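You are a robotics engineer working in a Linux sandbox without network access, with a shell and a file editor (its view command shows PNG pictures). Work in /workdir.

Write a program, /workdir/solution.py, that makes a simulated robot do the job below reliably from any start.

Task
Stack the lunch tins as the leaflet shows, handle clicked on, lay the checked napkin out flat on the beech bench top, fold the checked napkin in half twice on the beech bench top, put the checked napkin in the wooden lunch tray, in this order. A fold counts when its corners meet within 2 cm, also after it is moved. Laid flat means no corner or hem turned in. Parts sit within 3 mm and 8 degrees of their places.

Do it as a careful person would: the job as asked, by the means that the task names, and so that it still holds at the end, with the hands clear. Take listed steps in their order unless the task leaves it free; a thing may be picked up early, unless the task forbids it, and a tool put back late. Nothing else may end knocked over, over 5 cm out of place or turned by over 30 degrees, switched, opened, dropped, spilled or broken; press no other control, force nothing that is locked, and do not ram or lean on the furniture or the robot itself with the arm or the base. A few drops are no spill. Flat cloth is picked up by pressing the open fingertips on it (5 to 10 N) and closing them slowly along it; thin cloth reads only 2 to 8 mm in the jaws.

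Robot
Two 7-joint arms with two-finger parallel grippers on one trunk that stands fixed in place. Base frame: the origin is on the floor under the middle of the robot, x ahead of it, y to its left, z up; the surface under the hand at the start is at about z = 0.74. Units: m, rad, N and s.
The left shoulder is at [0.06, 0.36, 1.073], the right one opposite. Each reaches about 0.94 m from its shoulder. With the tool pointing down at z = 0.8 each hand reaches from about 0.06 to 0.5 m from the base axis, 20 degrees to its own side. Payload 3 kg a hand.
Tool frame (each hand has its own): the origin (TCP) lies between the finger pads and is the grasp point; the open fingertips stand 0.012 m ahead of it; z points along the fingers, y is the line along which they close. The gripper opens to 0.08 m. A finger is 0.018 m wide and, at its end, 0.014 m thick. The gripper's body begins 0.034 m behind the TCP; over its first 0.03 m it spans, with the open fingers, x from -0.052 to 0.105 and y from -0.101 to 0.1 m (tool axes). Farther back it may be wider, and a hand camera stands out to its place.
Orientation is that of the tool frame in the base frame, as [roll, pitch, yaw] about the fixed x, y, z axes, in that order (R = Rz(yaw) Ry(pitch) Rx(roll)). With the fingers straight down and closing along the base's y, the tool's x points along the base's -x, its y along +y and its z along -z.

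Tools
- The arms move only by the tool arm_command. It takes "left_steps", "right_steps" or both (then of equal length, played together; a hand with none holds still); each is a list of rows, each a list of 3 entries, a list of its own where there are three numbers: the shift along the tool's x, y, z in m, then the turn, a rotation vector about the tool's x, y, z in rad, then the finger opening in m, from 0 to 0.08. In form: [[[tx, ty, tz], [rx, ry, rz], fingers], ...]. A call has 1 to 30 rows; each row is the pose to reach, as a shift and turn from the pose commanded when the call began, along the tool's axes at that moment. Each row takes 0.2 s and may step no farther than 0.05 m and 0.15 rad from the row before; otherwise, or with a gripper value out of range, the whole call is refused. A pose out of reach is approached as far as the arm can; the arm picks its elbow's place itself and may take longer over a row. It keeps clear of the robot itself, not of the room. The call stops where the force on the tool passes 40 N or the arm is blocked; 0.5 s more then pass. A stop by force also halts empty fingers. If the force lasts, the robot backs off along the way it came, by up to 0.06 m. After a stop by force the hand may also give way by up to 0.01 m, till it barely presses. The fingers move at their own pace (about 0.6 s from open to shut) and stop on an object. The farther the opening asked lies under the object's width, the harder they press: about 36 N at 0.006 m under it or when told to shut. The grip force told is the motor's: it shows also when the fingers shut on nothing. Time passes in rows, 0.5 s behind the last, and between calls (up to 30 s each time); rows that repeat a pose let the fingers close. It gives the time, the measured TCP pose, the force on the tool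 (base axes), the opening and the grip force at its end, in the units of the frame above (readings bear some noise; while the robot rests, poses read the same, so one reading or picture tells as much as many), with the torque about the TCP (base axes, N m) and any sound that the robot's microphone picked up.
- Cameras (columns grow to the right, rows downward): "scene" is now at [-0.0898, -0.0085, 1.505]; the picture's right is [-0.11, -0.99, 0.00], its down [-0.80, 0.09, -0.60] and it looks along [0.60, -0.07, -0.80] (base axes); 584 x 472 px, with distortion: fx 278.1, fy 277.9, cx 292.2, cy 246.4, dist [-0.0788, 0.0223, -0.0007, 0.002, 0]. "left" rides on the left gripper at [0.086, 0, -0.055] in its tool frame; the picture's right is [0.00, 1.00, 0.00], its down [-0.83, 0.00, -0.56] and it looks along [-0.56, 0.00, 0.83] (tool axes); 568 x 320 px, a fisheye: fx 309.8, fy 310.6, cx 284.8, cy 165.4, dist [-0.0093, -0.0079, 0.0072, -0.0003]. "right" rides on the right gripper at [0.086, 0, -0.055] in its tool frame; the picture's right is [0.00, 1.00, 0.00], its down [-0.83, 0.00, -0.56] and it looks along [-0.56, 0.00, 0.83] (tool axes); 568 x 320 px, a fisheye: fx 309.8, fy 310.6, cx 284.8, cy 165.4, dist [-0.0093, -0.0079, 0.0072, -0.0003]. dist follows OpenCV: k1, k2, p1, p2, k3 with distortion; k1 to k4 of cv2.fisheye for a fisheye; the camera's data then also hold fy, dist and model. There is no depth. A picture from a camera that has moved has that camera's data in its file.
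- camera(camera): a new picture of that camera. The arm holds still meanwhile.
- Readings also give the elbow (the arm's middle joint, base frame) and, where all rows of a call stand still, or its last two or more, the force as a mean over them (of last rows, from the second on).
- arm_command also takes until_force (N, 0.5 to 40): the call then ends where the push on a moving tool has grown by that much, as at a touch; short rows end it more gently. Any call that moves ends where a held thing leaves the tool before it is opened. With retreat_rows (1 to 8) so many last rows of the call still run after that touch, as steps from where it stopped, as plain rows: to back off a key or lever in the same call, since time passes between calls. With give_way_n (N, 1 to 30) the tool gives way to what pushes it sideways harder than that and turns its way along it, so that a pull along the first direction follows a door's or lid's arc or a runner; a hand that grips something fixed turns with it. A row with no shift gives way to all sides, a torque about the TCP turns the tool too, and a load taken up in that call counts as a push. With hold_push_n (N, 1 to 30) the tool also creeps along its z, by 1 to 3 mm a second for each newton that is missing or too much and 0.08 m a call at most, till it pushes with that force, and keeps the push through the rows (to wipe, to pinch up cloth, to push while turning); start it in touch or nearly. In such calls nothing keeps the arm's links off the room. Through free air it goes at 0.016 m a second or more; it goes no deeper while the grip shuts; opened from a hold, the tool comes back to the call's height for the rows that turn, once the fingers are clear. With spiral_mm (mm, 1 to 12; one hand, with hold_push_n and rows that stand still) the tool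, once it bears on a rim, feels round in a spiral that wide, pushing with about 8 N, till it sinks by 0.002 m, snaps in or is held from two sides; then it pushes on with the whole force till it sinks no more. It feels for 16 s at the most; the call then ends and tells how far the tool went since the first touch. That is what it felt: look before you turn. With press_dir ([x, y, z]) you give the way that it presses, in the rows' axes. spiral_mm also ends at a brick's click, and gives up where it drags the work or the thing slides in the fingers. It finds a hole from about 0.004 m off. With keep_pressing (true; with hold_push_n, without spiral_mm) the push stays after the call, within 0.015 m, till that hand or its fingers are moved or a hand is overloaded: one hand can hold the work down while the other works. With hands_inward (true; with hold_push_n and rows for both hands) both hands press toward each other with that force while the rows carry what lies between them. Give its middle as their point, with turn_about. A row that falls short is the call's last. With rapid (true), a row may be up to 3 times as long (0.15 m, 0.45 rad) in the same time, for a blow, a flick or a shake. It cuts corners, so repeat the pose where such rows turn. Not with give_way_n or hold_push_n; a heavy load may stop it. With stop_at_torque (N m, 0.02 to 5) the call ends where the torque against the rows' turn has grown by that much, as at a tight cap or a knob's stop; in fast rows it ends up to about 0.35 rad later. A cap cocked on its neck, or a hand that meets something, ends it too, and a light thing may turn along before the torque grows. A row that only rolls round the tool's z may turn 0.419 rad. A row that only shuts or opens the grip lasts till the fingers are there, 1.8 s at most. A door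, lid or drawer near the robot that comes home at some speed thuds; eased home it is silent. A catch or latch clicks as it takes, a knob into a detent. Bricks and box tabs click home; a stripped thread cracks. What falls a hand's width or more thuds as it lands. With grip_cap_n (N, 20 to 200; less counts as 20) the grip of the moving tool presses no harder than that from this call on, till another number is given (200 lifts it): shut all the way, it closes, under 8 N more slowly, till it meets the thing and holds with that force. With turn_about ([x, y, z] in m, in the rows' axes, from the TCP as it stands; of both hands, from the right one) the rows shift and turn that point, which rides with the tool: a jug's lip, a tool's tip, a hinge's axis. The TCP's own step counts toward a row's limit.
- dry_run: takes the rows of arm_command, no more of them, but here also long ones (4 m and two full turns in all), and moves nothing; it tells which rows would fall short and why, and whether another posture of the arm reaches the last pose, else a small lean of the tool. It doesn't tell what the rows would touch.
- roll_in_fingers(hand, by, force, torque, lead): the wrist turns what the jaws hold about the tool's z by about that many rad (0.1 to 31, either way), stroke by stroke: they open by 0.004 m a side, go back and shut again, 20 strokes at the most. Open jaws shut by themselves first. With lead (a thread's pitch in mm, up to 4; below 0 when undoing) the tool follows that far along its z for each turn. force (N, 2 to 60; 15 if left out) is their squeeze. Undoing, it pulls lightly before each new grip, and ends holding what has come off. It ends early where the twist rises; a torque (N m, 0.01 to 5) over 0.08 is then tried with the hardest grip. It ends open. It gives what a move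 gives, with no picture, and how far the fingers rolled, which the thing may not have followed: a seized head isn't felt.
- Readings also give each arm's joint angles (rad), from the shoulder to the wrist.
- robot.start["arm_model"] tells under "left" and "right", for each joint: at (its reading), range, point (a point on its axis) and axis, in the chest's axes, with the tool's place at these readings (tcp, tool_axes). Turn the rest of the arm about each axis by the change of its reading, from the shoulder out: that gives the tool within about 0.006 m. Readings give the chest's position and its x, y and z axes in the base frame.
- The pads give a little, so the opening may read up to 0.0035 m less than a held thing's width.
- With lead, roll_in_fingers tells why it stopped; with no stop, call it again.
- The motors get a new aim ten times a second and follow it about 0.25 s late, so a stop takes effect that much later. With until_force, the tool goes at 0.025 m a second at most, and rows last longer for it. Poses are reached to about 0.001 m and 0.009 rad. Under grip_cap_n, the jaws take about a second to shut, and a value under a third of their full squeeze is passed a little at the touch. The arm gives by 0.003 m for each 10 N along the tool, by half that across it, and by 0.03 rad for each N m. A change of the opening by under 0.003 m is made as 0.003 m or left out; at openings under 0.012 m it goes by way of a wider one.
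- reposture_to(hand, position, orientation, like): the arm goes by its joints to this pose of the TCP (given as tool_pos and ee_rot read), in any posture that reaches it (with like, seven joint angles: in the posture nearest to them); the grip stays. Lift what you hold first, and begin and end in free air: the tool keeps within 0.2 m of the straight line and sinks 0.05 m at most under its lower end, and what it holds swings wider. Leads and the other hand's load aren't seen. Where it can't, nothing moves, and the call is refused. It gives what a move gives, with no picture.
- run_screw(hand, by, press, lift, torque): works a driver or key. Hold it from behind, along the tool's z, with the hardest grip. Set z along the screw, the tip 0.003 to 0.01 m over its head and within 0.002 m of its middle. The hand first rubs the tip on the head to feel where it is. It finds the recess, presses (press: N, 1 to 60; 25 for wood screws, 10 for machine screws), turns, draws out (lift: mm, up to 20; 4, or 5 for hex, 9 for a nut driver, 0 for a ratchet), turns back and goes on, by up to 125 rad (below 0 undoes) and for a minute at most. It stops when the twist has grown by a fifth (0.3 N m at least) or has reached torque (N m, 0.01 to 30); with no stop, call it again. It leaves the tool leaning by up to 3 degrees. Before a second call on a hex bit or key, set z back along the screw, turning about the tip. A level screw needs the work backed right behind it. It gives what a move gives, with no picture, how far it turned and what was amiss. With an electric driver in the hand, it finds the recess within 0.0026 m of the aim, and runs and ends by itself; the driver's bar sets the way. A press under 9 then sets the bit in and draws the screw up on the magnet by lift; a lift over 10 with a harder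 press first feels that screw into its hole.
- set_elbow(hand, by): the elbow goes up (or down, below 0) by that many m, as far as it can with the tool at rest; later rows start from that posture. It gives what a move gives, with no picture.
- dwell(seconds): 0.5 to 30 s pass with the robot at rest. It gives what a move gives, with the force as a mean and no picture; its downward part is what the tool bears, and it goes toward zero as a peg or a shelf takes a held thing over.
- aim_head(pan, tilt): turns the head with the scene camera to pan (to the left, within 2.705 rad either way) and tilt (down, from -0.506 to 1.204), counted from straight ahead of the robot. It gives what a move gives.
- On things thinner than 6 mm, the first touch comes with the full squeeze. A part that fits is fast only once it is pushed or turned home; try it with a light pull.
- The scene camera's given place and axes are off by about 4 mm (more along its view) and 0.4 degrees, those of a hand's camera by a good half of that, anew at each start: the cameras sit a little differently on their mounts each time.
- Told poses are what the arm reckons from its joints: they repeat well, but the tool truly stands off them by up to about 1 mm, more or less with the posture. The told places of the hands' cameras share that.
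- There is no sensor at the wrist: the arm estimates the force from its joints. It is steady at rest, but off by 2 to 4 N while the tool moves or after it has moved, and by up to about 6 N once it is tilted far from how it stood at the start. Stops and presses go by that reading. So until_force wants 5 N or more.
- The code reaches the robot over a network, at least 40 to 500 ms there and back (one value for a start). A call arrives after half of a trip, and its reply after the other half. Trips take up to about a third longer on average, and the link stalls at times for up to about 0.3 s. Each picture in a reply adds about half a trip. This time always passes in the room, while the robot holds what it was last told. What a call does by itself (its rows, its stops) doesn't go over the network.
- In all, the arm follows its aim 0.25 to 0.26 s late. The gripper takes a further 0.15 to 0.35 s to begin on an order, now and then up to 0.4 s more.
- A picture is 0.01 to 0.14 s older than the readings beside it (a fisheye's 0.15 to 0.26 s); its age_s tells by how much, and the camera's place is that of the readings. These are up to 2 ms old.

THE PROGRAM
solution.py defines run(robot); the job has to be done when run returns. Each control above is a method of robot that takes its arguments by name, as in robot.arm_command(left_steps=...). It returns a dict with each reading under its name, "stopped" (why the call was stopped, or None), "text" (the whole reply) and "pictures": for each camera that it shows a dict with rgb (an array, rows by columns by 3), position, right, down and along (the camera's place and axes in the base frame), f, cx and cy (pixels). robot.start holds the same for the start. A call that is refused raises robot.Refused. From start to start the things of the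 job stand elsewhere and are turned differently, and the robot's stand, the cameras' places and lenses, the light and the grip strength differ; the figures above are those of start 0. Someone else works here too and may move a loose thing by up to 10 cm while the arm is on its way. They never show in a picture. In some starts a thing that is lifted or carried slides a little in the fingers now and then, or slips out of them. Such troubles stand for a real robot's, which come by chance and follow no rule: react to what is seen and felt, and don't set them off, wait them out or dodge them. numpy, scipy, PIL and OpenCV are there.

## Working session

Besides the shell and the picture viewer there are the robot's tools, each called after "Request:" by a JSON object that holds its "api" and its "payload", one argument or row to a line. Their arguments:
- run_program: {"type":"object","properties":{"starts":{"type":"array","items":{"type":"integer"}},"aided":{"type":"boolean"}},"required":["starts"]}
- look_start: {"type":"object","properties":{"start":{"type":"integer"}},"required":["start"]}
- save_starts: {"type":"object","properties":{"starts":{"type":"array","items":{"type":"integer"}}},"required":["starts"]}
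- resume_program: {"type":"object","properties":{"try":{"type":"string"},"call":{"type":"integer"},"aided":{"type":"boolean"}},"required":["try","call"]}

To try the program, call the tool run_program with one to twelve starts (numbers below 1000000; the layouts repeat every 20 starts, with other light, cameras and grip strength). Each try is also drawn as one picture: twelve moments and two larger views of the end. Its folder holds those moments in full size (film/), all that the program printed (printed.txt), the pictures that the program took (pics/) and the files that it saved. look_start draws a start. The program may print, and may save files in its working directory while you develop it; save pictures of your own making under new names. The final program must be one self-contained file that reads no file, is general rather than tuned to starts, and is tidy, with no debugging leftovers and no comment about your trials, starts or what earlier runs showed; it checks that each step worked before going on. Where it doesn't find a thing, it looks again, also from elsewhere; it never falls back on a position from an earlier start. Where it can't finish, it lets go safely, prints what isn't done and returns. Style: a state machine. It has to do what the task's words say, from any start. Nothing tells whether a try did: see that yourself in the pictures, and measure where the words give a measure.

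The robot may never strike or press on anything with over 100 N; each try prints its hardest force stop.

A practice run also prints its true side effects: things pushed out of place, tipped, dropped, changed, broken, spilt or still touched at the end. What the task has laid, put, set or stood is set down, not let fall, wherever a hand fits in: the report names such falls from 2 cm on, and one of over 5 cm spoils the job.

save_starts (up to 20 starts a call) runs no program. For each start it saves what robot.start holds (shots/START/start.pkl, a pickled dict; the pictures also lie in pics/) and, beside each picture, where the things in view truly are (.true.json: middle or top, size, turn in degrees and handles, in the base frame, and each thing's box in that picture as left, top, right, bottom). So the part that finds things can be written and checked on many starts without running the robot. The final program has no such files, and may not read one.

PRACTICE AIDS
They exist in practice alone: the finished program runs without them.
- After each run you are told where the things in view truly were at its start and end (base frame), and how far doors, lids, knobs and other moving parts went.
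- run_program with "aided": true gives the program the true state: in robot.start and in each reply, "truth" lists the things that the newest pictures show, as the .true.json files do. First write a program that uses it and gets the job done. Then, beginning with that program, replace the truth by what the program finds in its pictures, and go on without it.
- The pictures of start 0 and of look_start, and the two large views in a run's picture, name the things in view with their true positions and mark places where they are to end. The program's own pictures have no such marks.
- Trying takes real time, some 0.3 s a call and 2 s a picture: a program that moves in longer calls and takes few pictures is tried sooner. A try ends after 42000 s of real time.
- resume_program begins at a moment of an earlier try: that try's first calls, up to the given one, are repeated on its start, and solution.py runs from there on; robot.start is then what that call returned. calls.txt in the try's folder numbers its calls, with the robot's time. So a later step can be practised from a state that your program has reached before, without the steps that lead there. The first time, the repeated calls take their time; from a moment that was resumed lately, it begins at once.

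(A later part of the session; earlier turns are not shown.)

```bash
cd /workdir; sed -n 1,330p dev/p7_napkin.py
```

```text
# ---------------------------------------------------------------- handling the napkin

ONE_LAYER = 0.0012
TWO_LAYERS = 0.00235
CLOSE_PITCH = 0.2
CLOSE_SPAN = 0.14
HALF = NAPKIN / 2
GATHER = 0.033
PACKET_GATHER = 0.037
PACKET_ROLL = 0.0022
RIDGE_OPENING = 0.045
RIDGE_SPAN = NAPKIN - 0.056
HUMP_DRAG = 0.05


@dataclass(frozen=True)
class Lay:
    """A way to lay down cloth that hangs from both hands; side tells which way across their line they draw it."""
    middle: np.ndarray
    angle: float
    side: int
    span: float
    length: float
    pitch: float = 0.0
    extra: float = 0.05
    drop: float = 0.004
    floor: float = BENCH_Z
    twists: tuple = (0.0, 0.0)

    @property
    def way(self):
        return across(heading(self.angle)) * self.side

    @property
    def end(self):
        return self.middle + self.way * (self.length - GATHER) / 2

    def path(self):
        """How far behind its last place and how high the held edge is on its way down."""
        return ((self.length + self.extra, self.length + 0.027), (self.length - 0.02, self.length - 0.033),
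                (0.035, 0.022 + self.drop), (0, self.drop))

    def stations(self):
        """Poses of the hands from where the cloth hangs free to where it lies with its middle in place."""
        return [{hand: pose.within_reach(hand, min(0.08 + 2.5 * up, 0.6)) for hand, pose in pair(
            self.end - self.way * back, self.angle, self.span, self.floor + FINGERTIP + up, 0.0, self.pitch, self.twists).items()}
            for back, up in self.path()]

    def footprint(self, width):
        return rectangle(self.middle - self.way * self.extra / 2, self.angle, width, self.length + GATHER + self.extra)

    def corners(self, width, way):
        """The left and right corner of the laid cloth's edge that faces a way."""
        return edge_toward(rectangle(self.middle, self.angle, width, self.length + GATHER)[::6], way)


def edge_toward(quad, way):
    """The left and right corner of a four-sided figure's edge that faces a way."""
    ends = sorted(np.argsort(quad @ way)[2:], key=lambda k: -quad[k, 1])
    return [Corner(quad[k], unit(unit(quad[k - 1] - quad[k]) + unit(quad[k - 3] - quad[k])), np.pi / 2, 0) for k in ends]


class Napkin:
    """Lays the napkin out, folds it and puts it in the tray."""

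    def __init__(self, arms, room):
        self.arms, self.room = arms, room
        board_edge = room.board.rim()[:, 1].min()
        self.site = vec(max(0.565, room.near + 0.24), min(board_edge - 0.25, room.right + 0.52))
        self.last_seen = self.site
        self.rest = Pose(vec(0.45, self.site[1] + 0.45, 1.1), -0.5)
        self.trail_start = vec(max(0.42, room.near + 0.11), self.site[1] + 0.17)
        self.trail_way = unit(self.site + (0.08, -0.33) - self.trail_start)
        self.quad = self.strip = self.packet = None
        self.berth = self.plan_berth()

    # ------------------------------------------------------------ looking

    def glance(self, hand, at, half, cell=0.0012):
        return Cloth(Plan(self.arms.look(hand), at, half, self.room.level(at) + 0.002, cell))

    def look(self, at=None, distance=0.58):
        """The whole napkin from above; if it is cut off or missing, from other places too."""
        places = [self.last_seen if at is None else at, self.site, self.room.tray.centre, self.site + (-0.15, 0.15),
                  self.site + (0.15, 0.0)]
        cloth = None
        for attempt in range(7):
            place = places.pop(0)
            views = (viewpoint(vec(place + (0.04 * distance, 0), BENCH_Z), distance, 0.0, slant)
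                     for slant in (0.1, 0.2, 0.0, 0.3, 0.4, -0.1, 0.5))
            view, _ = best(views, lambda pose: pose.reach("right"), 0.01)
            self.arms.travel({"right": view, "left": self.rest}, self.room, leeway=0.2)
            cloth = self.glance("right", place, 0.55 * distance, distance / 400)
            if cloth.area and (not cloth.cut.any() or attempt >= 2):
                self.last_seen = cloth.middle
                return cloth
            if cloth.area:
                places.insert(0, cloth.middle + (0.02 * attempt, 0))
            distance = min(distance * 1.25, 0.62)
            if not places:
                break
        raise Trouble("the napkin is not to be seen")

    def close_look(self, hand, corner):
        """A corner as the hand that hovers over it sees it, and the cloth round it."""
        cloth = self.glance(hand, corner.tip, 0.12, 0.0008)
        near = [k for k in cloth.corners if dist(k.tip, corner.tip) < 0.03]
        return min(near, key=lambda k: dist(k.tip, corner.tip), default=corner), cloth

    # ------------------------------------------------------------ taking and laying

    def holds(self, hand, least=ONE_LAYER):
        return self.arms.pose[hand].opening == 0 and least < self.arms.width(hand) < 0.03

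    def press(self, grips, inward=None, force=8):
        """Set the open fingertips on the cloth and shut them; with inward, the inner finger stays put."""
        arms = self.arms
        arms.follow({hand: [grip.shifted(z=0.011), grip] for hand, grip in grips.items()}, ease=3)
        rows = {hand: [grip] * 5 + [grip.but(opening=0.0)] for hand, grip in grips.items()}
        if inward is not None:
            shares = 0.2, 0.4, 0.6, 0.8, 1, 1, 1, 1, 1
            rows = {hand: [grip] * 4 + [grip.but(opening=grip.opening * (1 - shut)).shifted(*inward * grip.opening * moved / 2)
                                        for shut, moved in zip(shares, (0, *shares))] for hand, grip in grips.items()}
        arms.play(rows, hold_push_n=force, grip_cap_n=25)
        if max(arms.width(hand) for hand in grips) > 0.005:
            arms.play({hand: [arms.pose[hand].but(opening=0.0)] * 3 for hand in grips}, hold_push_n=force)

    def hover(self, grips):
        """Bring the open hands just over their grips; gives these at the height where the fingertips touch."""
        grips = {hand: grip.at_height(self.room.level(grip.point[:2]) + FINGERTIP + 0.0015 + 0.009 * np.hypot(*grip.lean))
                 for hand, grip in grips.items()}
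        self.arms.travel({hand: grip.shifted(z=0.085) for hand, grip in grips.items()}, self.room)
        self.arms.follow({hand: [grip.shifted(z=0.03)] for hand, grip in grips.items()})
        return grips

    def lift_off(self, hands):
        """Lift the shut hands a little; tells whether they all hold cloth."""
        arms = self.arms
        arms.play(arms.rows({hand: [arms.pose[hand].but(opening=0.0).shifted(z=z) for z in (0.015, 0.04)] for hand in hands}, 0.13))
        return all(self.holds(hand) for hand in hands)

    def pinch(self, grips, inward=None, force=8):
        """Take cloth off the bench and lift it a little; across an edge, one hand shuts after the other."""
        grips = self.hover(grips)
        if inward is None or len(grips) == 1:
            self.press(grips, inward, force)
        else:
            self.press({"right": grips["right"]}, inward, force)
            slack = unit(grips["left"].point - grips["right"].point)[:2] * 0.004
            self.arms.play({"right": [self.arms.pose["right"].but(opening=0.0).shifted(*slack, 0.007)]})
            self.press({"left": grips["left"]}, inward, force)
        return self.lift_off(list(grips))

    def hem_grip(self, hand, spot, inward, yaw, gather=GATHER, thickness=0.0012):
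        """A grip across an edge: one finger just outside it on the bench, the other on the cloth."""
        opening = gather + 0.011
        roll = -thickness / (opening + 0.009) * across(inward)
        return Pose(vec(spot + inward * (gather - opening / 2), self.room.level(spot) + FINGERTIP),
                    nearest_angle(yaw, -SIDE[hand] * 1.2, 2 * np.pi), opening, roll)

    def tip_grip(self, hand, corner, side, upper=False):
        """A grip across one hem of a corner and the way it closes; for the upper layer alone, a leaned one beside it."""
        hem = corner.hem(side)
        inward = -side * across(hem)
        grip = self.hem_grip(hand, corner.tip + hem * 0.016, inward, bearing(hem))
        if upper:
            return Pose(grip.point + vec(hem * 0.006 + inward * 0.023, 0), grip.yaw, 0.036).pitched(CLOSE_PITCH), None
        return grip, inward

    def take_one_layer(self, hand, grip, inward):
        if self.pinch({hand: grip}, inward) and (inward is None or not self.holds(hand, TWO_LAYERS)):
            return True
        self.put_back([hand])
        return False

    def edge_grips(self, left, right, cloths=None):
        """Grips of both hands across the edge between two corners, the way they close, and the side the edge faces."""
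        edge, length = unit(right.tip - left.tip), dist(right.tip, left.tip)
        side = np.sign(across(edge) @ (left.inward + right.inward))
        inward = across(edge) * side
        span, pitch, *fold = (length - 0.032, 0.0) if length > 0.25 else (CLOSE_SPAN, CLOSE_PITCH, PACKET_GATHER, PACKET_ROLL)
        grips = {}
        for hand, pose in pair((left.tip + right.tip) / 2, bearing(-edge), span, 0).items():
            spot = cloths[hand].edge_at(pose.point[:2], inward) if cloths else None
            grips[hand] = self.hem_grip(hand, pose.point[:2] if spot is None else spot, inward, pose.yaw, *fold).pitched(pitch)
        return grips, inward, side

    def take_edge(self, left, right, least=ONE_LAYER):
        """Both hands take an edge after a close look at its ends; gives the side it faces, or 0 if they missed."""
        grips = self.edge_grips(left, right)[0]
        apart = 0.05 * (dist(left.tip, right.tip) < 0.25)
        self.arms.travel({hand: grip.shifted(*-apart * heading(grip.yaw), 0.12) for hand, grip in grips.items()}, self.room)
        corners, cloths = zip(self.close_look("left", left), self.close_look("right", right))
        grips, inward, side = self.edge_grips(*corners, dict(zip(HANDS, cloths)))
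        if self.pinch(grips, inward) and all(self.holds(hand, least) for hand in HANDS):
            return side
        self.put_back(HANDS)
        return 0

    def corner_grip(self, hand, corner, depth, opening):
        spot = corner.tip + corner.inward * depth
        return Pose(vec(spot, self.room.level(spot) + FINGERTIP), easy_yaw(hand, bearing(corner.inward)), opening)

    def release(self, hands, outward=(0.0, 0.0)):
        """Open the hands, with the inner fingers staying put, and lift them."""
        arms = self.arms
        start = {hand: arms.pose[hand] for hand in hands}
        arms.play({hand: [pose.but(opening=0.034).shifted(*np.multiply(outward, by)) for by in (0, 0.008, 0.015)]
                   for hand, pose in start.items()})
        arms.follow({hand: [arms.pose[hand].shifted(z=z) for z in (0.03, 0.09)] for hand in hands}, leeway=0.2)

    def put_back(self, hands):
        """Set down what was only just lifted."""
        self.arms.follow({hand: [self.arms.pose[hand].shifted(z=-0.025)] for hand in hands}, ease=2)
        self.release(hands)

    def let_go(self):
        """After trouble: lower what is still held onto the free bench and open the hands."""
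        arms = self.arms
        arms.pose = {hand: arms.measured(hand) for hand in HANDS}
        holding = [hand for hand in HANDS if self.holds(hand)]
        for hand in HANDS:
            if hand not in holding:
                pose = arms.pose[hand].but(opening=0.04)
                aside = Pose(vec(0.45, self.site[1] + 0.45 * SIDE[hand], 1.1), -0.5 * SIDE[hand])
                arms.go(hand, pose, pose.at_height(max(pose.point[2], 1.0)), aside, leeway=1)
        if holding:
            shift = self.site - np.mean([arms.pose[hand].point[:2] for hand in holding], 0)
            high = {hand: arms.pose[hand].at_height(max(arms.pose[hand].point[2], 1.0)) for hand in holding}
            low = {hand: pose.shifted(*shift) for hand, pose in high.items()}
            arms.follow({hand: [high[hand], low[hand], low[hand].at_height(0.8)] for hand in holding}, leeway=1)
            self.release(holding)
        self.last_seen = self.site

    def ease(self, lay):
        stations = lay.stations()
        between = {hand: stations[2][hand].toward(stations[1][hand], 0.15) for hand in HANDS}
        return min(self.room.ease(poses) for poses in stations + [between]) + 0.005

    def plan_lay(self, wishes, width, leeway=0.3, step=0.02, then=lambda lay: 1):
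        """The lay nearest to a wished one that suits both arms and what follows, with the cloth on the free bench."""
        def margin(lay):
            gap = self.room.floor_gap(lay.footprint(width))
            for test in (then, self.ease):
                gap = gap - 0.02 if gap < -0.02 else min(gap, test(lay))
            return gap

        changes = product(np.arange(-4, 5) * step, np.arange(-4, 5) * step, np.arange(-2, 3) * leeway / 2)
        changes = sorted(changes, key=lambda c: np.hypot(c[0], c[1]) + 0.15 * abs(c[2]))
        lay, ease = best((replace(wish, middle=wish.middle + (x, y), angle=wish.angle + twist)
                          for x, y, twist in changes for wish in wishes), margin)
        log('  plan', lay.middle, np.degrees(lay.angle), lay.side, ease)
        return lay

    def hoist(self, lay):
        """Lift the cloth in both hands till it hangs, and bring it to where the lay begins."""
        arms = self.arms
        first = lay.stations()[0]
        left, right = (arms.pose[hand].point for hand in HANDS)
        middle, span = (left + right) / 2, dist(left, right)
        angle = nearest_angle(bearing(left - right), np.pi / 2, 2 * np.pi)
        twists = vec(arms.pose["left"].yaw + np.pi, arms.pose["right"].yaw) - angle
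        goal = (first["left"].point + first["right"].point) / 2
        top = max(goal[2], middle[2])
        route = [{hand: arms.pose[hand].at_height(middle[2] + min(0.14, top - middle[2])) for hand in HANDS}]
        for share in (0.25, 0.5, 0.75):
            z = min(top, route[0]["left"].point[2] + 0.5 * share)
            poses = pair(middle[:2] + (goal - middle)[:2] * share, angle + (lay.angle - angle) * share,
                         span + (lay.span - span) * share, z, 0.0, lay.pitch, twists + (lay.twists - twists) * share)
            route.append({hand: pose.within_reach(hand, 0.4) for hand, pose in poses.items()})
        self.draw(route + [first])

    def draw(self, stations, **options):
        self.arms.follow({hand: [poses[hand] for poses in stations] for hand in HANDS}, leeway=0.03, **options)
        if not all(self.holds(hand) for hand in HANDS):
            raise Trouble("the napkin slipped")

    def lay(self, lay, hands=HANDS):
        """Let the cloth hang, draw it down onto its place, and open the hands."""
        self.hoist(lay)
        self.draw(lay.stations()[1:], ease=3)
        self.release(hands, lay.way)
        self.last_seen = lay.middle

    def spread(self, side, span, twist=0.0):
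        """Lay the napkin out from the two neighbouring corners in the hands."""
        angle = np.pi / 2 + np.clip(-0.1 - self.site[1], 0, 0.2)
        self.lay(self.plan_lay([Lay(self.site, angle, side, span, NAPKIN - GATHER, extra=0.06, drop=0.014, twists=(0, twist))], NAPKIN))

    # ------------------------------------------------------------ laying it flat

    def suits(self, hand, grip):
        return self.room.ease({hand: grip}) > -0.01 and grip.point[0] > self.room.near + 0.03

    def take_first_corner(self, corners):
        """The right hand takes one of these corners, or else any part; gives how its yaw differs from the corner's middle line."""
        corners = [k for k in corners if self.suits("right", self.corner_grip("right", k, 0.02, 0.05))]
        for corner, upper in product(corners[:2], (False, True)):
            self.arms.travel({"right": self.corner_grip("right", corner, 0.0, OPEN).shifted(z=0.15)}, self.room)
            corner, close = self.close_look("right", corner)
            grips = [(*self.tip_grip("right", corner, side, upper), side * np.pi / 4)
                     for side in close.sides(corner) if corner.grade > 0.3]
            grips.append((self.corner_grip("right", corner, 0.03, 0.055).pitched(CLOSE_PITCH * upper), None, 0.0))
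            grip, inward, twist = next((entry for entry in grips if self.suits("right", entry[0])), (None,) * 3)
            if grip and self.take_one_layer("right", grip, inward):
                return twist
        for yaw in (0.0, 0.8, 1.6):
            grip = Pose(vec(self.look().middle, BENCH_Z + FINGERTIP), yaw, 0.05).pitched(CLOSE_PITCH)
            if self.suits("right", grip) and self.take_one_layer("right", grip, None):
                return 0.0
        raise Trouble("the napkin was not caught")

    def trail(self, twist, *steps):
        """The right hand carries the hanging napkin through places along and above the trail."""
        path = [Pose(vec(self.trail_start + self.trail_way * along, BENCH_Z + up), bearing(-self.trail_way) + twist, 0.0)
                for along, up in steps]
        self.arms.go("right", *(pose.within_reach("right") for pose in path), leeway=0.05)
        if not self.holds("right"):
            raise Trouble("the napkin slipped")

    def draw_out(self, twist):
        """Let the napkin hang from the right hand and draw it along the bench, so that its far corner comes last."""
        self.arms.go("right", self.arms.pose["right"].shifted(z=0.12), leeway=0.05)
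        self.trail(twist, (0.08, 0.45), (0.0, 0.51), (0.07, 0.41), (0.25, 0.35), (0.46, 0.17), (0.53, 0.13))

    def leave_on_trail(self, twist):
        """Set the drawn-out napkin down; gives the corners at its trailing end."""
        self.arms.travel({"left": self.rest}, self.room, leeway=0.2)
```

```bash
cd /workdir; sed -n 331,601p dev/p7_napkin.py; cat dev/p9_job.py
```

```text
        self.trail(twist, (0.42, 0.05))
        self.release(["right"])
        cloth = self.look(self.trail_start + self.trail_way * 0.25, 0.5)
        end = (cloth.outline @ self.trail_way).min()
        return sorted((k for k in cloth.corners if k.tip @ self.trail_way < end + 0.04), key=lambda k: -k.grade)

    def take_far_end(self, least):
        """The left hand takes the trailing corner if that is far enough from the right one; gives its twist, or None."""
        way, held = self.trail_way, self.arms.pose["right"]
        near = self.trail_start + way * 0.14
        view = viewpoint(vec(near, BENCH_Z), 0.34, bearing(way), 0.45).within_reach("left")
        for attempt in range(3):
            self.arms.travel({"left": view}, self.room, leeway=0.1)
            cloth = self.glance("left", near, 0.24)
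            if not len(cloth.outline):
                break
            tip = cloth.outline[np.argmin(cloth.outline @ way)]
            ends = [k for k in cloth.corners if (k.tip - tip) @ way < 0.025 and k.inward @ way > 0.5]
            end = max(ends, key=lambda k: k.grade, default=Corner(tip, way, np.pi / 2, 0))
            scoop = self.corner_grip("left", end, 0.03 + 0.003 * attempt, 0.065)
            grips = [(*self.tip_grip("left", end, side), side * np.pi / 4)
                     for side in cloth.sides(end) if end.grade > 0.5 and not attempt] + [(scoop, None, 0.0)]
            (grip, inward, twist), ease = best(grips, lambda entry: self.room.ease({"left": entry[0], "right": held}), 0)
            log('  span', dist(scoop.point, held.point), end.grade, twist)
            if dist(scoop.point, held.point) < least or ease < -0.01:
                break
            if self.pinch({"left": grip}, inward):
                return twist
            self.release(["left"])
        return None

    def take_diagonal(self, cloth):
        """Get opposite corners into the hands; gives the twists of both."""
        corners = sorted(cloth.corners, key=lambda k: 1.5 * k.tip[1] - k.grade)
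        for least in (0.355, 0.355, 0.345, 0.3):
            twist = self.take_first_corner(corners)
            self.draw_out(twist)
            left_twist = self.take_far_end(least)
            if left_twist is not None:
                return left_twist, twist
            corners = self.leave_on_trail(twist)
        raise Trouble("no opposite corners were caught")

    def take_apex(self, lay):
        """The left hand takes the upper point of the triangle; gives the side to which its hem faces."""
        near = lay.middle - lay.way * 0.1
        held = self.arms.pose["right"]
        view = viewpoint(vec(near, BENCH_Z), 0.3, bearing(held.point[:2] - near), 0.55).within_reach("left")
        for upper in (False, True, False, True):
            self.arms.travel({"left": view}, self.room, leeway=0.1)
            corners = self.glance("left", near, 0.2).corners
            if not corners:
                break
            apex = max(corners, key=lambda k: 0.05 * k.grade - k.tip @ lay.way)
            side = max((-1, 1), key=lambda s: apex.hem(s) @ (held.point[:2] - apex.tip))
            grip, inward = self.tip_grip("left", apex, side, upper)
            grip, ease = best([grip, grip.pitched(0.1 if upper else CLOSE_PITCH)],
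                              lambda g: self.room.ease({"left": g, "right": held}))
            if ease < -0.01:
                break
            if self.take_one_layer("left", grip, inward):
                return -side
        raise Trouble("no second corner was caught")

    def open_up(self, cloth):
        """From a heap by way of a triangle to two neighbouring corners."""
        twists = self.take_diagonal(cloth)
        span = min(self.span() + 0.01, 0.435)
        wish = Lay(self.site + (0.006, 0), np.radians(80), -1, span, 0.235, CLOSE_PITCH, drop=0.031, twists=twists)
        lay = self.plan_lay([wish], span - 0.05, 0.1)
        self.lay(lay, ["left"])
        side = self.take_apex(lay)
        self.spread(side, 0.31, twists[1] - side * np.pi / 4 if twists[1] else 0.0)

    def lay_again(self, cloth):
        """Lay the napkin anew from its neatest hem; tells whether one was within reach."""
        def margin(ends):
            grips = self.edge_grips(*ends)[0]
            left, right = (grips[hand].point[:2] for hand in HANDS)
            return min(self.room.ease(grips), left[1] - right[1] + 0.1, self.room.floor_gap(np.array([left, right])) - 0.02)

        for hem in cloth.hems():
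            ends, ease = best((hem, hem[::-1]), margin, 1)
            if ease > -0.008:
                side = self.take_edge(*ends)
                if side:
                    self.spread(side, 0.316)
                return True
        return False

    def flatten(self):
        relays = 0
        for _ in range(9):
            cloth = self.look()
            match, lack = cloth.flatness()
            log('flat?', cloth.area / NAPKIN ** 2, match, lack, len(cloth.hems()))
            if match > 0.5 and lack < 0.014 + 0.0015 * relays and cloth.area > 0.95 * NAPKIN ** 2:
                return cloth
            if cloth.area > 0.62 * NAPKIN ** 2 and relays < 4 and self.lay_again(cloth):
                relays += 1
            else:
                relays = 0
                self.open_up(cloth)
        raise Trouble("the napkin does not lie flat")

    # ------------------------------------------------------------ folding

    def on_border(self, cloth, grips):
        """The grips moved, after a close look, onto the nearest border between the checks, and what the hands see."""
        along = unit(grips["left"].point - grips["right"].point)[:2]
        way = across(along)
        self.arms.travel({hand: grip.shifted(*SIDE[hand] * along * 0.01, 0.1) for hand, grip in grips.items()}, self.room)
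        spots = {hand: grip.point[:2] - SIDE[hand] * along * 0.025 for hand, grip in grips.items()}
        border = nearest_angle(0, np.angle(sum(np.exp(1j * cloth.phase(spot, way)) for spot in spots.values())))
        close = {hand: self.glance(hand, grips[hand].point[:2], 0.09, 0.0008) for hand in HANDS}
        beyond = {hand: nearest_angle(close[hand].phase(spots[hand], way) - border, 0, 2 * np.pi) for hand in HANDS}
        log('  border', [(round(nearest_angle(cloth.phase(spots[h], way) - border, 0, 2 * np.pi) / np.pi * CHECK * 1000), round(beyond[h] / np.pi * CHECK * 1000)) for h in HANDS])
        return {hand: grips[hand].shifted(*-way * CHECK * beyond[hand] / np.pi) for hand in HANDS}, close

    def fold_once(self, cloth):
        """Pinch a ridge along the middle, lift it so that the halves hang together, and lay them down."""
        def ridge(quad):
            depths = np.array([0.03, NAPKIN - 0.03]) / NAPKIN
            a, b = (cloth.halfway(*(quad[:2] + (quad[:1:-1] - quad[:2]) * depth)) for depth in depths)
            a, b = (crossing((a, unit(b - a)), fit_line(hem)) for hem in (quad[:2], quad[2:]))
            return pair((a + b) / 2, nearest_angle(bearing(b - a), np.pi / 2), dist(a, b) - 0.05, BENCH_Z + FINGERTIP, RIDGE_OPENING)

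        ridges = sorted((ridge(np.roll(cloth.quad(), k, 0)) for k in (0, 1)), key=lambda grips: -np.sin(grips["right"].yaw))
        self.strip = self.strip or self.plan_strip()
        if not self.pinch(self.on_border(cloth, best(ridges, self.room.ease, 0)[0])[0], force=10):
            self.put_back(HANDS)
            raise Trouble("the napkin's middle was not caught")
        self.lay(self.strip)
        return self.folded(NAPKIN, HALF)

    def folded(self, length, width):
        """The folded napkin from above; it has to be neat and of that size."""
        cloth = self.look(distance=0.22 + 0.75 * length)
        quad = cloth.quad()
        if quad is not None:
            if dist(quad[0], quad[1]) < dist(quad[1], quad[2]):
                quad = np.roll(quad, 1, 0)
            excess = np.linalg.norm(quad - np.roll(quad, -1, 0), axis=1) - (length, width, length, width)
            log('folded', np.int32(excess * 1000), cloth.area / (length * width))
            if abs(excess).max() < 0.022 and abs(cloth.area / (length * width) - 1) < 0.09:
                self.quad = quad
                return cloth
        raise Trouble("the fold is not neat")

    @staticmethod
    def crosswise(hem, to_spine):
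        """Grips across the once folded napkin, from a point of its open edge."""
        angle = nearest_angle(bearing(to_spine), np.pi / 2)
        return pair(hem + to_spine * (0.018 + CLOSE_SPAN / 2), angle, CLOSE_SPAN, BENCH_Z + FINGERTIP, RIDGE_OPENING, CLOSE_PITCH)

    def plan_strip(self):
        """Where to lay the once folded napkin, so that both hands can take it across its middle and drag it."""
        def crosswise_ease(lay):
            dragged = rectangle(lay.middle + lay.way * HUMP_DRAG, lay.angle, NAPKIN - 0.04, HALF)
            return min(self.room.floor_gap(dragged), *(
                self.room.ease(self.crosswise(lay.middle + lay.way * (drag - HALF / 2), lay.way)) for drag in (0, HUMP_DRAG)))

        wishes = [Lay(self.site, np.radians(angle), side, RIDGE_SPAN, 0.155, extra=0.07) for angle in (140, 40) for side in (1, -1)]
        return self.plan_lay(wishes, NAPKIN, 0.26, then=crosswise_ease)

    def plan_packet(self):
        """Where to lay the twice folded napkin, so that it can be taken by its last fold with the tray alongside."""
        later = replace(self.room, tray=self.berth)

        def beside_tray(lay):
            grips = self.edge_grips(*lay.corners(HALF, lay.way))[0]
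            return min(self.berth.gap(rectangle(lay.middle, lay.angle, HALF, HALF)).min() - 0.005, later.ease(grips))

        wish = Lay(self.site + (-0.02, 0.08), np.pi / 2, 1, CLOSE_SPAN, 0.153, CLOSE_PITCH, 0.1)
        return self.plan_lay([wish], HALF, 0.5, 0.025, beside_tray)

    def span(self):
        return dist(*(self.arms.pose[hand].point for hand in HANDS))

    def lay_packet(self, lay):
        """Lay down the twice folded napkin that hangs by its last fold."""
        self.lay(lay)
        self.part_hands()
        self.folded(HALF, HALF)

    def raise_hump(self, grips, hem_hand, to_spine):
        """Get both layers into the hand at the open edge, where a pinch alone would take the upper one only.

        That hand pushes up a small hump and hovers astride it. The other one pinches the fold and drags it away,
        which makes the hump grow in both layers till the jaws can shut on it.
        """
        arms = self.arms
        grips = self.hover(grips)
        arms.follow({hand: [grip.shifted(z=0.011), grip] for hand, grip in grips.items()}, ease=3)
        arms.play({hand: [grip] * 5 + [grip.but(opening=0.036)] * 8 if hand == hem_hand else [grip] * 8 + [grip.but(opening=0.0)] * 5
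                   for hand, grip in grips.items()}, hold_push_n=8, grip_cap_n=25)
        self.spy(hem_hand)
        z = arms.measured(hem_hand).point[2]
        raised = {hand: arms.pose[hand].at_height(z + (0.004 if hand == hem_hand else 0.01)) for hand in HANDS}
        astride = {**raised, hem_hand: raised[hem_hand].but(opening=0.05)}
        arms.follow({hand: [raised[hand]] * 2 + [astride[hand]] * 2 + [astride[hand].shifted(*to_spine * HUMP_DRAG)]
                     for hand in HANDS}, speed=0.08)
        self.spy(hem_hand)
        arms.play({hem_hand: [arms.pose[hem_hand].but(opening=0.0)]})
        log('  jaws', [round(arms.width(h) * 1000, 1) for h in HANDS], hem_hand)

    def spy(self, hand):
        self.arms.look(hand)

    def take_strip(self, cloth):
        """Both hands take the once folded napkin by a ridge across its middle."""
        spine, hem = sorted((self.quad[:2], self.quad[:1:-1]), key=lambda edge: -edge.mean(0) @ self.strip.way)
        to_spine = across(unit(spine[1] - spine[0]))
        to_spine *= np.sign(to_spine @ self.strip.way)
        middle = crossing((cloth.halfway(*(0.8 * spine + 0.2 * hem)), to_spine), fit_line(hem))
        grips, close = self.on_border(cloth, self.crosswise(middle, to_spine))
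        hem_hand = min(HANDS, key=lambda hand: grips[hand].point[:2] @ to_spine)
        middle = grips[hem_hand].point[:2] - to_spine * 0.018
        edges = [close[hem_hand].edge_at(middle + across(to_spine) * aside, to_spine) for aside in (-0.03, 0, 0.03)]
        depth = np.mean([(edge - middle) @ to_spine for edge in edges if edge is not None] or [0.0])
        log('  hem', hem_hand, round(depth * 1000))
        self.raise_hump({hand: grip.shifted(*to_spine * depth) for hand, grip in grips.items()}, hem_hand, to_spine)
        lifted = self.lift_off(HANDS)
        self.spy(hem_hand)
        if not lifted:
            self.put_back(HANDS)
            raise Trouble("the napkin's middle was not caught")

    def fold_twice(self, cloth):
        """The same as the first fold, across the middle of the strip."""
        self.packet = self.packet or self.plan_packet()
        self.take_strip(cloth)
        self.lay_packet(self.packet)

    def part_hands(self):
        apart = unit(self.arms.pose["left"].point - self.arms.pose["right"].point)[:2] * 0.04
        raised = {hand: self.arms.pose[hand].shifted(z=0.1) for hand in HANDS}
        self.arms.follow({hand: [pose, pose.shifted(*SIDE[hand] * apart, 0.02)] for hand, pose in raised.items()}, leeway=0.2)

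    # ------------------------------------------------------------ into the tray

    @staticmethod
    def tray_lay(tray):
        """A lay that draws the napkin's lower end in over the rim."""
        return Lay(tray.centre, tray.yaw + np.pi / 2, 1, CLOSE_SPAN, 0.14, CLOSE_PITCH, 0.09, floor=TRAY_FLOOR + 0.002)

    def plan_berth(self):
        """The place farthest to the right where both hands reach into the tray."""
        def margin(tray):
            gap = self.room.floor_gap(tray.rim(), tray=False) + 0.012
            return gap - 0.02 if gap < 0 else min(gap, self.ease(self.tray_lay(tray)))

        places = product(np.arange(-0.41, -0.2, 0.015), np.arange(0.405, 0.57, 0.015), (0.0, 0.2))
        berth, ease = best((Square(vec(x, y), yaw, TRAY_HALF) for y, x, yaw in places), margin, 0.01)
        log('  berth', berth.centre, berth.yaw, ease)
        return berth

    def put_in_tray(self):
        self.last_seen = self.quad.mean(0)
        for _ in range(3):
            self.folded(HALF, HALF)
            if self.take_edge(*edge_toward(self.quad, self.packet.way), TWO_LAYERS):
                return self.lay_packet(self.tray_lay(self.room.tray))
            self.part_hands()
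        raise Trouble("the folded napkin was not caught")

    def check_in_tray(self):
        self.last_seen = self.room.tray.centre
        self.folded(HALF, HALF)
        if self.room.tray.gap(self.quad).max() > 0:
            raise Trouble("the napkin is not inside the tray")


# ---------------------------------------------------------------- the job

class Job:
    """The state machine: each state is a method that does one step, checks it, and names the next state."""

    TRIES = {"look_round": 4, "stack_tins": 24, "flatten": 12}
    CLOTH_STEPS = "flatten", "fold_once", "fold_twice", "fill_tray", "check"
    TASKS = ("the tins are not stacked with the handle clicked on", "the napkin is not laid out flat",
             "the napkin is not folded twice", "the napkin is not in the tray", "the tray is not back in its place")

    def __init__(self, robot):
        self.robot, self.arms = robot, Arms(robot)
        self.room = self.tins = self.tray = self.napkin = self.cloth = None
        self.visits = {}
        self.done = 0

    def look_round(self):
        self.robot.aim_head(pan=(0.0, -0.15, 0.15, 0.0)[self.visits["look_round"] - 1], tilt=0.9)
        step_aside(self.arms)
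        self.room = find_room(self.arms.look("scene"))
        if not self.room:
            return "look_round"
        self.tins, self.tray = Tins(self.arms, self.room), Tray(self.arms, self.room)
        return "stack_tins"

    def stack_tins(self):
        self.tins.survey()
        if PARTS[self.tins.top] is not GRIP:
            self.tins.add()
            return "stack_tins"
        self.done = 1
        self.napkin = Napkin(self.arms, self.room)
        return "park_tray"

    def park_tray(self):
        self.arms.travel({"left": self.napkin.rest}, self.room, leeway=0.2)
        self.tray.locate()
        if self.tray.home is None or not self.tray.stands_at(self.tray.parking):
            self.tray.slide(self.tray.parking)
        return "flatten"

    def flatten(self):
        self.done = 1
        self.cloth = self.napkin.flatten()
        self.done = 2
        return "fold_once"

    def fold_once(self):
        self.cloth = self.napkin.fold_once(self.cloth)
        return "fold_twice"

    def fold_twice(self):
        self.napkin.fold_twice(self.cloth)
        self.done = 3
        return "fetch_tray"

    def fetch_tray(self):
        self.tray.slide(self.napkin.berth)
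        return "fill_tray"

    def fill_tray(self):
        self.napkin.put_in_tray()
        self.done = 4
        return "return_tray"

    def return_tray(self):
        self.tray.slide(self.tray.home)
        self.tray.locate()
        return "check" if self.tray.stands_at(self.tray.home) else "return_tray"

    def check(self):
        self.napkin.check_in_tray()
        self.done = 5
        return "finish"

    def recover(self, state):
        """Free the hands after a step that did not work."""
        if state == "stack_tins" and self.tins.carrying:
            self.tins.set_down()
        if state in self.CLOTH_STEPS:
            self.napkin.let_go()

    def finish(self):
        if self.tray and self.tray.home and not self.tray.stands_at(self.tray.home):
            step_aside(self.arms)
            self.tray.slide(self.tray.home)
        step_aside(self.arms)

    def attempt(self, action, *arguments):
        """Do something again till nothing stops it, three times at the most."""
        for _ in range(3):
            with suppress(Trouble, self.robot.Refused):
                return action(*arguments)

    def run(self):
        state = "look_round"
        while state != "finish":
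            self.visits[state] = self.visits.get(state, 0) + 1
            if self.visits[state] > self.TRIES.get(state, 14):
                break
            try:
                log('##', state, self.arms.reading["t"])
                state = getattr(self, state)()
            except (Trouble, self.robot.Refused) as trouble:
                print(f"{state}: {str(trouble)[:70]}")
                log('TROUBLE', str(trouble)[:100], [l[:150] for l in self.arms.reading['text'].split('\n') if 'reach' in l])
                self.attempt(self.recover, state)
                if state in self.CLOTH_STEPS:
                    state = "park_tray"
        self.attempt(self.finish)
        print("done" if self.done == len(self.TASKS) else "not done: " + "; ".join(self.TASKS[self.done:]))


def run(robot):
    Job(robot).run()
```

```bash
cd /workdir; cat dev/p8_tray.py; cat dev/p6_clothsee.py; cat dev/dbg.py; cat dev/x_34.py; cat dev/lg.sh; cat dev/ed.py
```

```text
# ---------------------------------------------------------------- moving the tray

ASIDE = {hand: Pose(vec(0.45, 0.5 * SIDE[hand], 1.15), -0.5 * SIDE[hand]) for hand in HANDS}


def step_aside(arms):
    """Both hands up and out of the head's view."""
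    arms.follow({hand: [arms.pose[hand].at_height(max(arms.pose[hand].point[2], 1.0)), ASIDE[hand]] for hand in HANDS}, leeway=1)


class Tray:
    """Slides the tray over the bench with the right hand on its far wall."""

    def __init__(self, arms, room):
        self.arms, self.room = arms, room
        self.home = None
        self.parking = Square(vec(room.near + 0.185, room.right + 0.14), 0.0, TRAY_HALF)

    def locate(self):
        room = self.room
        for distance in (0.4, 0.48, 0.4):
            view = viewpoint(vec(room.tray.centre + (0.015, 0), BENCH_Z), distance, 0.0, 0.13).within_reach("right")
            self.arms.travel({"right": view}, room, leeway=0.2)
            tray = find_tray(self.arms.look("right"), room.tray.centre, 0.13)
            if tray:
                room.tray = tray
                return
            step_aside(self.arms)
            room.tray = (find_room(self.arms.look("scene")) or room).tray
        raise Trouble("the tray is not to be seen")

    @staticmethod
    def grip(tray, opening, up=0.0):
        return Pose(vec(tray.centre + heading(tray.yaw) * 0.1225, TRAY_TOP + 0.002 + up), tray.yaw + np.pi / 2, opening)

    def take(self):
        arms = self.arms
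        for _ in range(3):
            self.locate()
            tray = self.room.tray
            arms.travel({"right": self.grip(tray, 0.03, 0.08)}, self.room)
            arms.go("right", self.grip(tray, 0.03, 0.018))
            if not arms.play(arms.rows({"right": [self.grip(tray, 0.03)]}, 0.05), until_force=9):
                arms.play({"right": [self.grip(tray, 0.0)]}, grip_cap_n=40)
                if 0.0025 < arms.width("right") < 0.012:
                    self.home = self.home or tray
                    return
            self.let_go()
        raise Trouble("the tray was not caught")

    def let_go(self):
        pose = self.arms.measured("right").but(opening=0.02)
        self.arms.go("right", pose, pose, pose, pose.shifted(z=0.08), leeway=1)

    def slide(self, goal):
        """Along the bench's near side, round the things farther back."""
        self.take()
        start = self.room.tray
        nearer, farther = sorted((start, goal), key=lambda tray: tray.centre[0])
        corner = replace(farther, centre=vec(nearer.centre[0], farther.centre[1]))
        try:
            self.arms.go("right", self.grip(corner, 0.0), self.grip(goal, 0.0), speed=0.15)
            if self.arms.width("right") < 0.0025:
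                raise Trouble("the tray slipped")
            self.room.tray = goal
        finally:
            self.let_go()

    def stands_at(self, place):
        tray = self.room.tray
        return dist(tray.centre, place.centre) < 0.025 and abs(nearest_angle(tray.yaw - place.yaw, 0, np.pi / 2)) < 0.15


# ---------------------------------------------------------------- seeing the napkin

NAPKIN = 0.352
CHECKS = 24
CHECK = NAPKIN / CHECKS


@dataclass
class Corner:
    """A point of the napkin's outline; match tells how much the checks there look like one of its own corners."""
    tip: np.ndarray
    inward: np.ndarray
    angle: float
    flaw: float
    match: float = 0.0

    @property
    def grade(self):
        """About 1 for a corner of the napkin that lies flat, below 0.5 for other points."""
        return self.match - 0.8 * abs(self.angle - np.pi / 2) - 40 * max(self.flaw - 0.002, 0)

    def hem(self, side):
        """The direction of the hem that leaves the corner to the left (1) or right (-1) of its middle line."""
        return heading(bearing(self.inward) + side * self.angle / 2)


class Cloth:
    """The napkin as it shows in a plan."""

    def __init__(self, plan):
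        self.plan = plan
        redness, yellowness = chroma(cv2.GaussianBlur(plan.rgb, (0, 0), 0.7))
        self.redness = redness
        self.mask = self._segment(redness, yellowness)
        self.area = self.mask.sum() * plan.cell ** 2
        self.middle = plan.xy[self.mask].mean(0) if self.area else None
        contours, _ = cv2.findContours(self.mask.astype(np.uint8), cv2.RETR_EXTERNAL, cv2.CHAIN_APPROX_NONE)
        self.outline = self._evened(plan.place(contours[0][:, 0, ::-1])) if self.area > 4e-4 else np.zeros((0, 2))
        self.cut = plan.at(plan.grown(~np.pad(plan.seen[1:-1, 1:-1], 1), 0.004), self.outline) > 0
        self.corners = self._corners()

    def _segment(self, redness, yellowness):
        plan = self.plan
        tint = redness - 1.2 * yellowness
        wood = np.percentile(tint[plan.seen], 35) if plan.seen.any() else 0
        red = plan.opened(plan.seen & (tint > wood + 0.55) & (redness > 0.4), 0.0018)
        labels, count = ndimage.label(red)
        sizes = np.bincount(labels.ravel()) * plan.cell ** 2
        squares = red & (sizes < 4 * CHECK ** 2)[labels]
        core = largest_patch(plan.closed(squares, 0.016), squares / sizes[labels])
        if len(np.unique(labels[core & squares])) < 6:
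            return np.zeros_like(core)
        core = largest_patch(plan.closed(red & plan.grown(core, 0.03), 0.014), core)
        near = plan.grown(core, 1.7 * CHECK)
        around = plan.seen & plan.grown(near, 0.03) & ~near
        on_red_wood = around.any() and np.median(redness[around]) > np.percentile(redness[core], 10) + 0.2
        paleness = np.minimum(redness, 0.3) * (0.4 if on_red_wood else 1) - 1.2 * yellowness
        white = np.percentile(paleness[core], 25)
        floor = np.percentile(paleness[around], 50) if around.any() else wood
        glare = (plan.rgb[..., 1] > 243) & (redness < 0.06) & ~plan.grown(core, 1.1 * CHECK)
        cloth = plan.seen & near & ~glare & (paleness > white - np.clip(0.42 * (white - floor), 0.06, 0.16))
        cloth = plan.opened(ndimage.binary_fill_holes(cloth | core), 0.003)
        return ndimage.binary_fill_holes(largest_patch(plan.closed(cloth, 0.008), core))

    @staticmethod
    def _evened(outline):
        """The outline with a point every 2 mm."""
        ring = np.vstack([outline, outline[:1]])
        run = np.r_[0, np.cumsum(np.linalg.norm(np.diff(ring, axis=0), axis=1))]
        return np.stack([np.interp(np.arange(0, run[-1], 0.002), run, ring[:, k]) for k in (0, 1)], -1)

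    def _corners(self, arm=20):
        """Places where two fairly straight stretches of the outline meet in a point."""
        ring = self.outline
        if len(ring) < 4 * arm:
            return []
        chord = (np.roll(ring, arm, 0) + np.roll(ring, -arm, 0)) / 2
        sharpness = np.linalg.norm(chord - ring, axis=1) * (self.plan.at(self.mask, (chord + ring) / 2) > 0.5)
        peaks = (sharpness == ndimage.maximum_filter1d(sharpness, arm + 1, mode="wrap")) & (sharpness > 0.014)
        found = []
        for i in np.flatnonzero(peaks):
            if self.cut[(i + np.arange(-arm // 2, arm // 2 + 1)) % len(ring)].any():
                continue
            sides = [ring[(i + way * np.arange(5, arm + 5)) % len(ring)] for way in (-1, 1)]
            lines = [fit_line(side) for side in sides]
            ways = [way * np.sign(way @ (middle - ring[i])) for middle, way in lines]
            tip = crossing(*lines)
            flaw = max(np.abs((side - tip) @ across(way)).max() for side, way in zip(sides, ways))
            if dist(tip, ring[i]) > 0.018:
                tip, flaw = ring[i], flaw + 0.01
            inward = unit(ways[0] + ways[1])
            found.append(Corner(tip, inward, np.arccos(np.clip(ways[0] @ ways[1], -1, 1)), flaw,
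                                self._corner_match(tip, inward)))
        return found

    def _likeness(self, points, u, v):
        """Best correlation, over small shifts, of the picture with the checks at check coordinates u and v."""
        shifts = np.array([[x, y] for x in (-1, 0, 1) for y in (-1, 0, 1)]) * 0.003
        seen = np.minimum(self.plan.at(self.redness, points + shifts[:, None]), 0.8)
        stripes = np.array([((u + i) % 2 < 1) * 1.0 + ((v + j) % 2 < 1) for i in (0, 1) for j in (0, 1)])
        seen, checks = [(m - m.mean(1)[:, None]) / (m.std(1)[:, None] + 1e-6) for m in (seen, stripes ** 2)]
        return (checks @ seen.T / len(u)).max(1)

    def _corner_match(self, tip, inward):
        u, v = np.mgrid[0.25:3:0.5, 0.25:3:0.5].reshape(2, -1)
        ways = [heading(bearing(inward) - np.pi / 4 + twist) for twist in (-0.1, 0, 0.1)]
        return max(self._likeness(tip + CHECK * (np.outer(u, w) + np.outer(v, across(w))), u, v).max() for w in ways)

    def sides(self, corner):
        """A corner's hems, first the one across which the cloth lies flatter."""
        u, v = np.mgrid[0.25:3.5:0.5, 0.25:2:0.5].reshape(2, -1)
        strips = {side: np.outer(u, corner.hem(-side)) + side * np.outer(v, across(corner.hem(-side))) for side in (-1, 1)}
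        return sorted(strips, key=lambda side: -self._likeness(corner.tip + CHECK * strips[side], u, v).max())

    def edge_at(self, spot, inward, leeway=0.025):
        """The spot moved along a line onto the outline, or None where the outline does not show there."""
        depth, aside = (self.outline - spot) @ inward, (self.outline - spot) @ across(inward)
        here = (abs(depth) < leeway) & (abs(aside) < 0.012) & ~self.cut
        return spot + inward * np.percentile(depth[here], 20) if here.sum() > 5 else None

    def phase(self, spot, way, breadth=1.75):
        """How far, as an angle, a spot lies along a way behind the beginning of a red stripe; breadth is in checks."""
        t, s = np.mgrid[-1.875:2:0.25, -breadth:breadth:8j].reshape(2, -1)
        seen = self.plan.at(self.redness, spot + CHECK * (np.outer(t, way) + np.outer(s, across(way))))
        return np.angle(1j * seen @ np.exp(-1j * np.pi * t))

    def halfway(self, a, b):
        """The point between two points of the outline that has as many checks before it as behind it."""
        points = np.linspace(a + unit(b - a) * 2 * CHECK, b - unit(b - a) * 2 * CHECK, 81)
        count = np.unwrap([self.phase(point, unit(b - a)) for point in points])
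        if abs((count[-1] - count[0]) / np.pi + 4 - CHECKS) > 1.6:
            return (a + b) / 2
        return points[np.argmin(abs(count - (count[0] + count[-1]) / 2))]

    def bend(self, a, b):
        """How far the outline strays from the straight line between two of its points."""
        i, j = sorted(int(np.argmin(np.linalg.norm(self.outline - p, axis=1))) for p in (a, b))
        stretches = self.outline[i:j + 1], np.vstack([self.outline[j:], self.outline[:i + 1]])
        return np.abs((min(stretches, key=len) - a) @ across(unit(b - a))).max()

    def hems(self):
        """Pairs of the napkin's own corners that have one hem between them, the neatest first."""
        found = []
        for a, b in combinations([k for k in self.corners if k.grade > 0.35], 2):
            way = unit(b.tip - a.tip)
            same_side = (a.inward @ across(way)) * (b.inward @ across(way)) > 0.2
            if same_side and min(a.inward @ way, -b.inward @ way) > 0.35 and 0.3 < dist(a.tip, b.tip) < 0.37:
                fault = abs(dist(a.tip, b.tip) - NAPKIN) + 0.5 * self.bend(a.tip, b.tip)
                found.append((fault - 0.03 * min(a.grade, b.grade), a, b))
        return [(a, b) for _, a, b in sorted(found, key=lambda entry: entry[0])]

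    def quad(self):
        """The corners of the four-sided figure that fits the outline, in order round it, or None."""
        if len(self.outline) < 80 or self.cut.mean() > 0.1:
            return None
        box = cv2.boxPoints(cv2.minAreaRect(self.outline.astype(np.float32))).astype(float)
        lines = []
        for a, b in zip(box, np.roll(box, -1, 0)):
            along = (self.outline - a) @ unit(b - a) / dist(a, b)
            side = self.outline[(abs(along - 0.5) < 0.4) & (abs((self.outline - a) @ across(unit(b - a))) < 0.035)]
            if len(side) < 15:
                return None
            lines.append(fit_line(side))
        return np.array([crossing(lines[k - 1], lines[k]) for k in range(4)])

    def flatness(self):
        """How well the worst part shows the checks of the open napkin, and how much its worst corner or hem lacks."""
        quad = self.quad()
        if quad is None or self.area < 0.9 * NAPKIN ** 2:
            return 0.0, NAPKIN
        blocks = []
        for i, j in np.mgrid[:CHECKS:4, :CHECKS:4].reshape(2, -1).T:
            u, v = np.mgrid[i + 0.25:i + 4:0.5, j + 0.25:j + 4:0.5].reshape(2, -1)
            s, t = u / CHECKS, v / CHECKS
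            blocks.append(self._likeness(np.stack([(1 - s) * (1 - t), s * (1 - t), s * t, (1 - s) * t], -1) @ quad, u, v))
        rim = np.vstack([np.linspace(a, b, 24) for a, b in zip(quad, np.roll(quad, -1, 0))])
        gaps = np.linalg.norm(rim[:, None] - self.outline, axis=-1).min(1)
        return np.min(blocks, 0).max(), gaps.max()


# ---- development only
import os, pickle
START=int(os.getcwd().split('start')[-1].split('_')[0]) if 'start' in os.getcwd().split('/')[-1] else 0
def log(*a):
    with open('log.txt','a') as f: print(*[np.round(x,4).tolist() if isinstance(x,(np.ndarray,float)) else x for x in a],file=f)
LIMIT=[1e9]
class Quit(Exception): pass
class Spy:
    def __init__(s,robot):
        s.r=robot; s.start=robot.start; s.Refused=robot.Refused; s.last=robot.start; s.n=0; s.truth={t['name']:t for t in robot.start.get('truth',[])}; s.calls=0; s.cloth=0
    def __getattr__(s,name):
        def call(**k):
            if s.last.get('t',0)>LIMIT[0]: print('time limit'); raise Quit()
            r=getattr(s.r,name)(**k); s.calls+=1
            if 'hold_push_n' in k and s.cloth: log('   [%d t=%.0f] press'%(s.calls,r['t']),[(h[0],round(r[h+'_gripper_width']*1000,1),round(r[h+'_tool_pos'][2]*1000-740,1),round(r[h+'_wrist_force'][2])) for h in HANDS if h+'_steps' in k])
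            if 't' in r: s.last=r
            if r.get('stopped'): log('   [%d t=%.1f] %s'%(s.calls,s.last['t'],r['stopped'][:90]))
            if name=='camera':
                import inspect
                fn=[f.function for f in inspect.stack()[1:6] if not f.function.startswith(('look','<','view','glance'))][0]
                for t in r.get('truth',[]): s.truth[t['name']]=t
                d=dict(r); d['readings']={a:b for a,b in s.last.items() if a not in('pictures','truth')}
                pickle.dump(d,open('%03d_%s.pkl'%(s.calls,fn),'wb'))
                t=next((t for t in r.get('truth',[]) if 'napkin' in t['name']),None)
                if t and s.cloth:
                    c=np.array(t['own_corners']); 
                    line='%s open %.2f top %.3f'%(fn,t['lies_open'],t['top_z'])+' '+str(np.int32(c*1000-[0,0,741]).tolist()).replace(' ','')
                    d=sorted(dist(a,b) for a,b in combinations(c,2))
                    if t['lies_open']<0.56: line+=' S%d'%(d[-1]*1000) if d[-1]<0.12 else ' P%d,%d'%(d[0]*1000,d[1]*1000)
                    if line!=getattr(s,'line',0): log('   [%d t=%.1f] '%(s.calls,s.last['t'])+line)
                    s.line=line
            return r
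        return call
class TNapkin(Napkin):
    def hoist(s,lay):
        super().hoist(lay)
        if lay.length<0.2: s.hung()
    def hung(s): s.arms.look('scene')
Napkin0=Napkin; Napkin=TNapkin
class TJob(Job):
    def park_tray(s):
        s.robot.cloth=1; return super().park_tray()
def run(robot):
    LIMIT[0]=540
    try: TJob(Spy(robot)).run()
    except Quit: pass
#!/bin/bash
r=$1; shift
for s in "$@"; do echo "== $s"; cat /workdir/runs/${r}_start$s/log.txt | grep -v -E "${SKIP:-refine|strips|apex ease}" | sed -e 's/^ *//' -e 's/ t=\([0-9]*\)\.[0-9]\]/ \1]/' -e "s/[()']//g" -e 's/, /,/g' -e 's/ top 0\./ ^/' | cut -c1-${W:-150}; done
import re
class Ed:
    def __init__(s,f): s.f='/workdir/dev/'+f; s.s=open(s.f).read()
    def sub(s,a,b,n=1):
        if s.s.count(a)!=n: print('!!! SUB FAILED',s.s.count(a),a[:80]); return s
        s.s=s.s.replace(a,b); return s
    def method(s,name,new):
        m=re.search(r'(    @(staticmethod|property)\n)?    def %s\(.*?(?=\n    (def |@|# ---)|\n\n(def |class |# ---|@)|\Z)'%name,s.s,re.S)
        if not m: print('!!! NO METHOD',name); return s
        s.s=s.s[:m.start()]+(new.strip('\n')+'\n' if new else '')+s.s[m.end()+(not new):]; return s
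    def func(s,name,new):
        m=re.search(r'^def %s\(.*?(?=\n\n(def |class |# ---|@)|\Z)'%name,s.s,re.S|re.M)
        s.s=s.s[:m.start()]+new.strip('\n')+'\n'+s.s[m.end():]; return s
    def save(s): open(s.f,'w').write(s.s)
```

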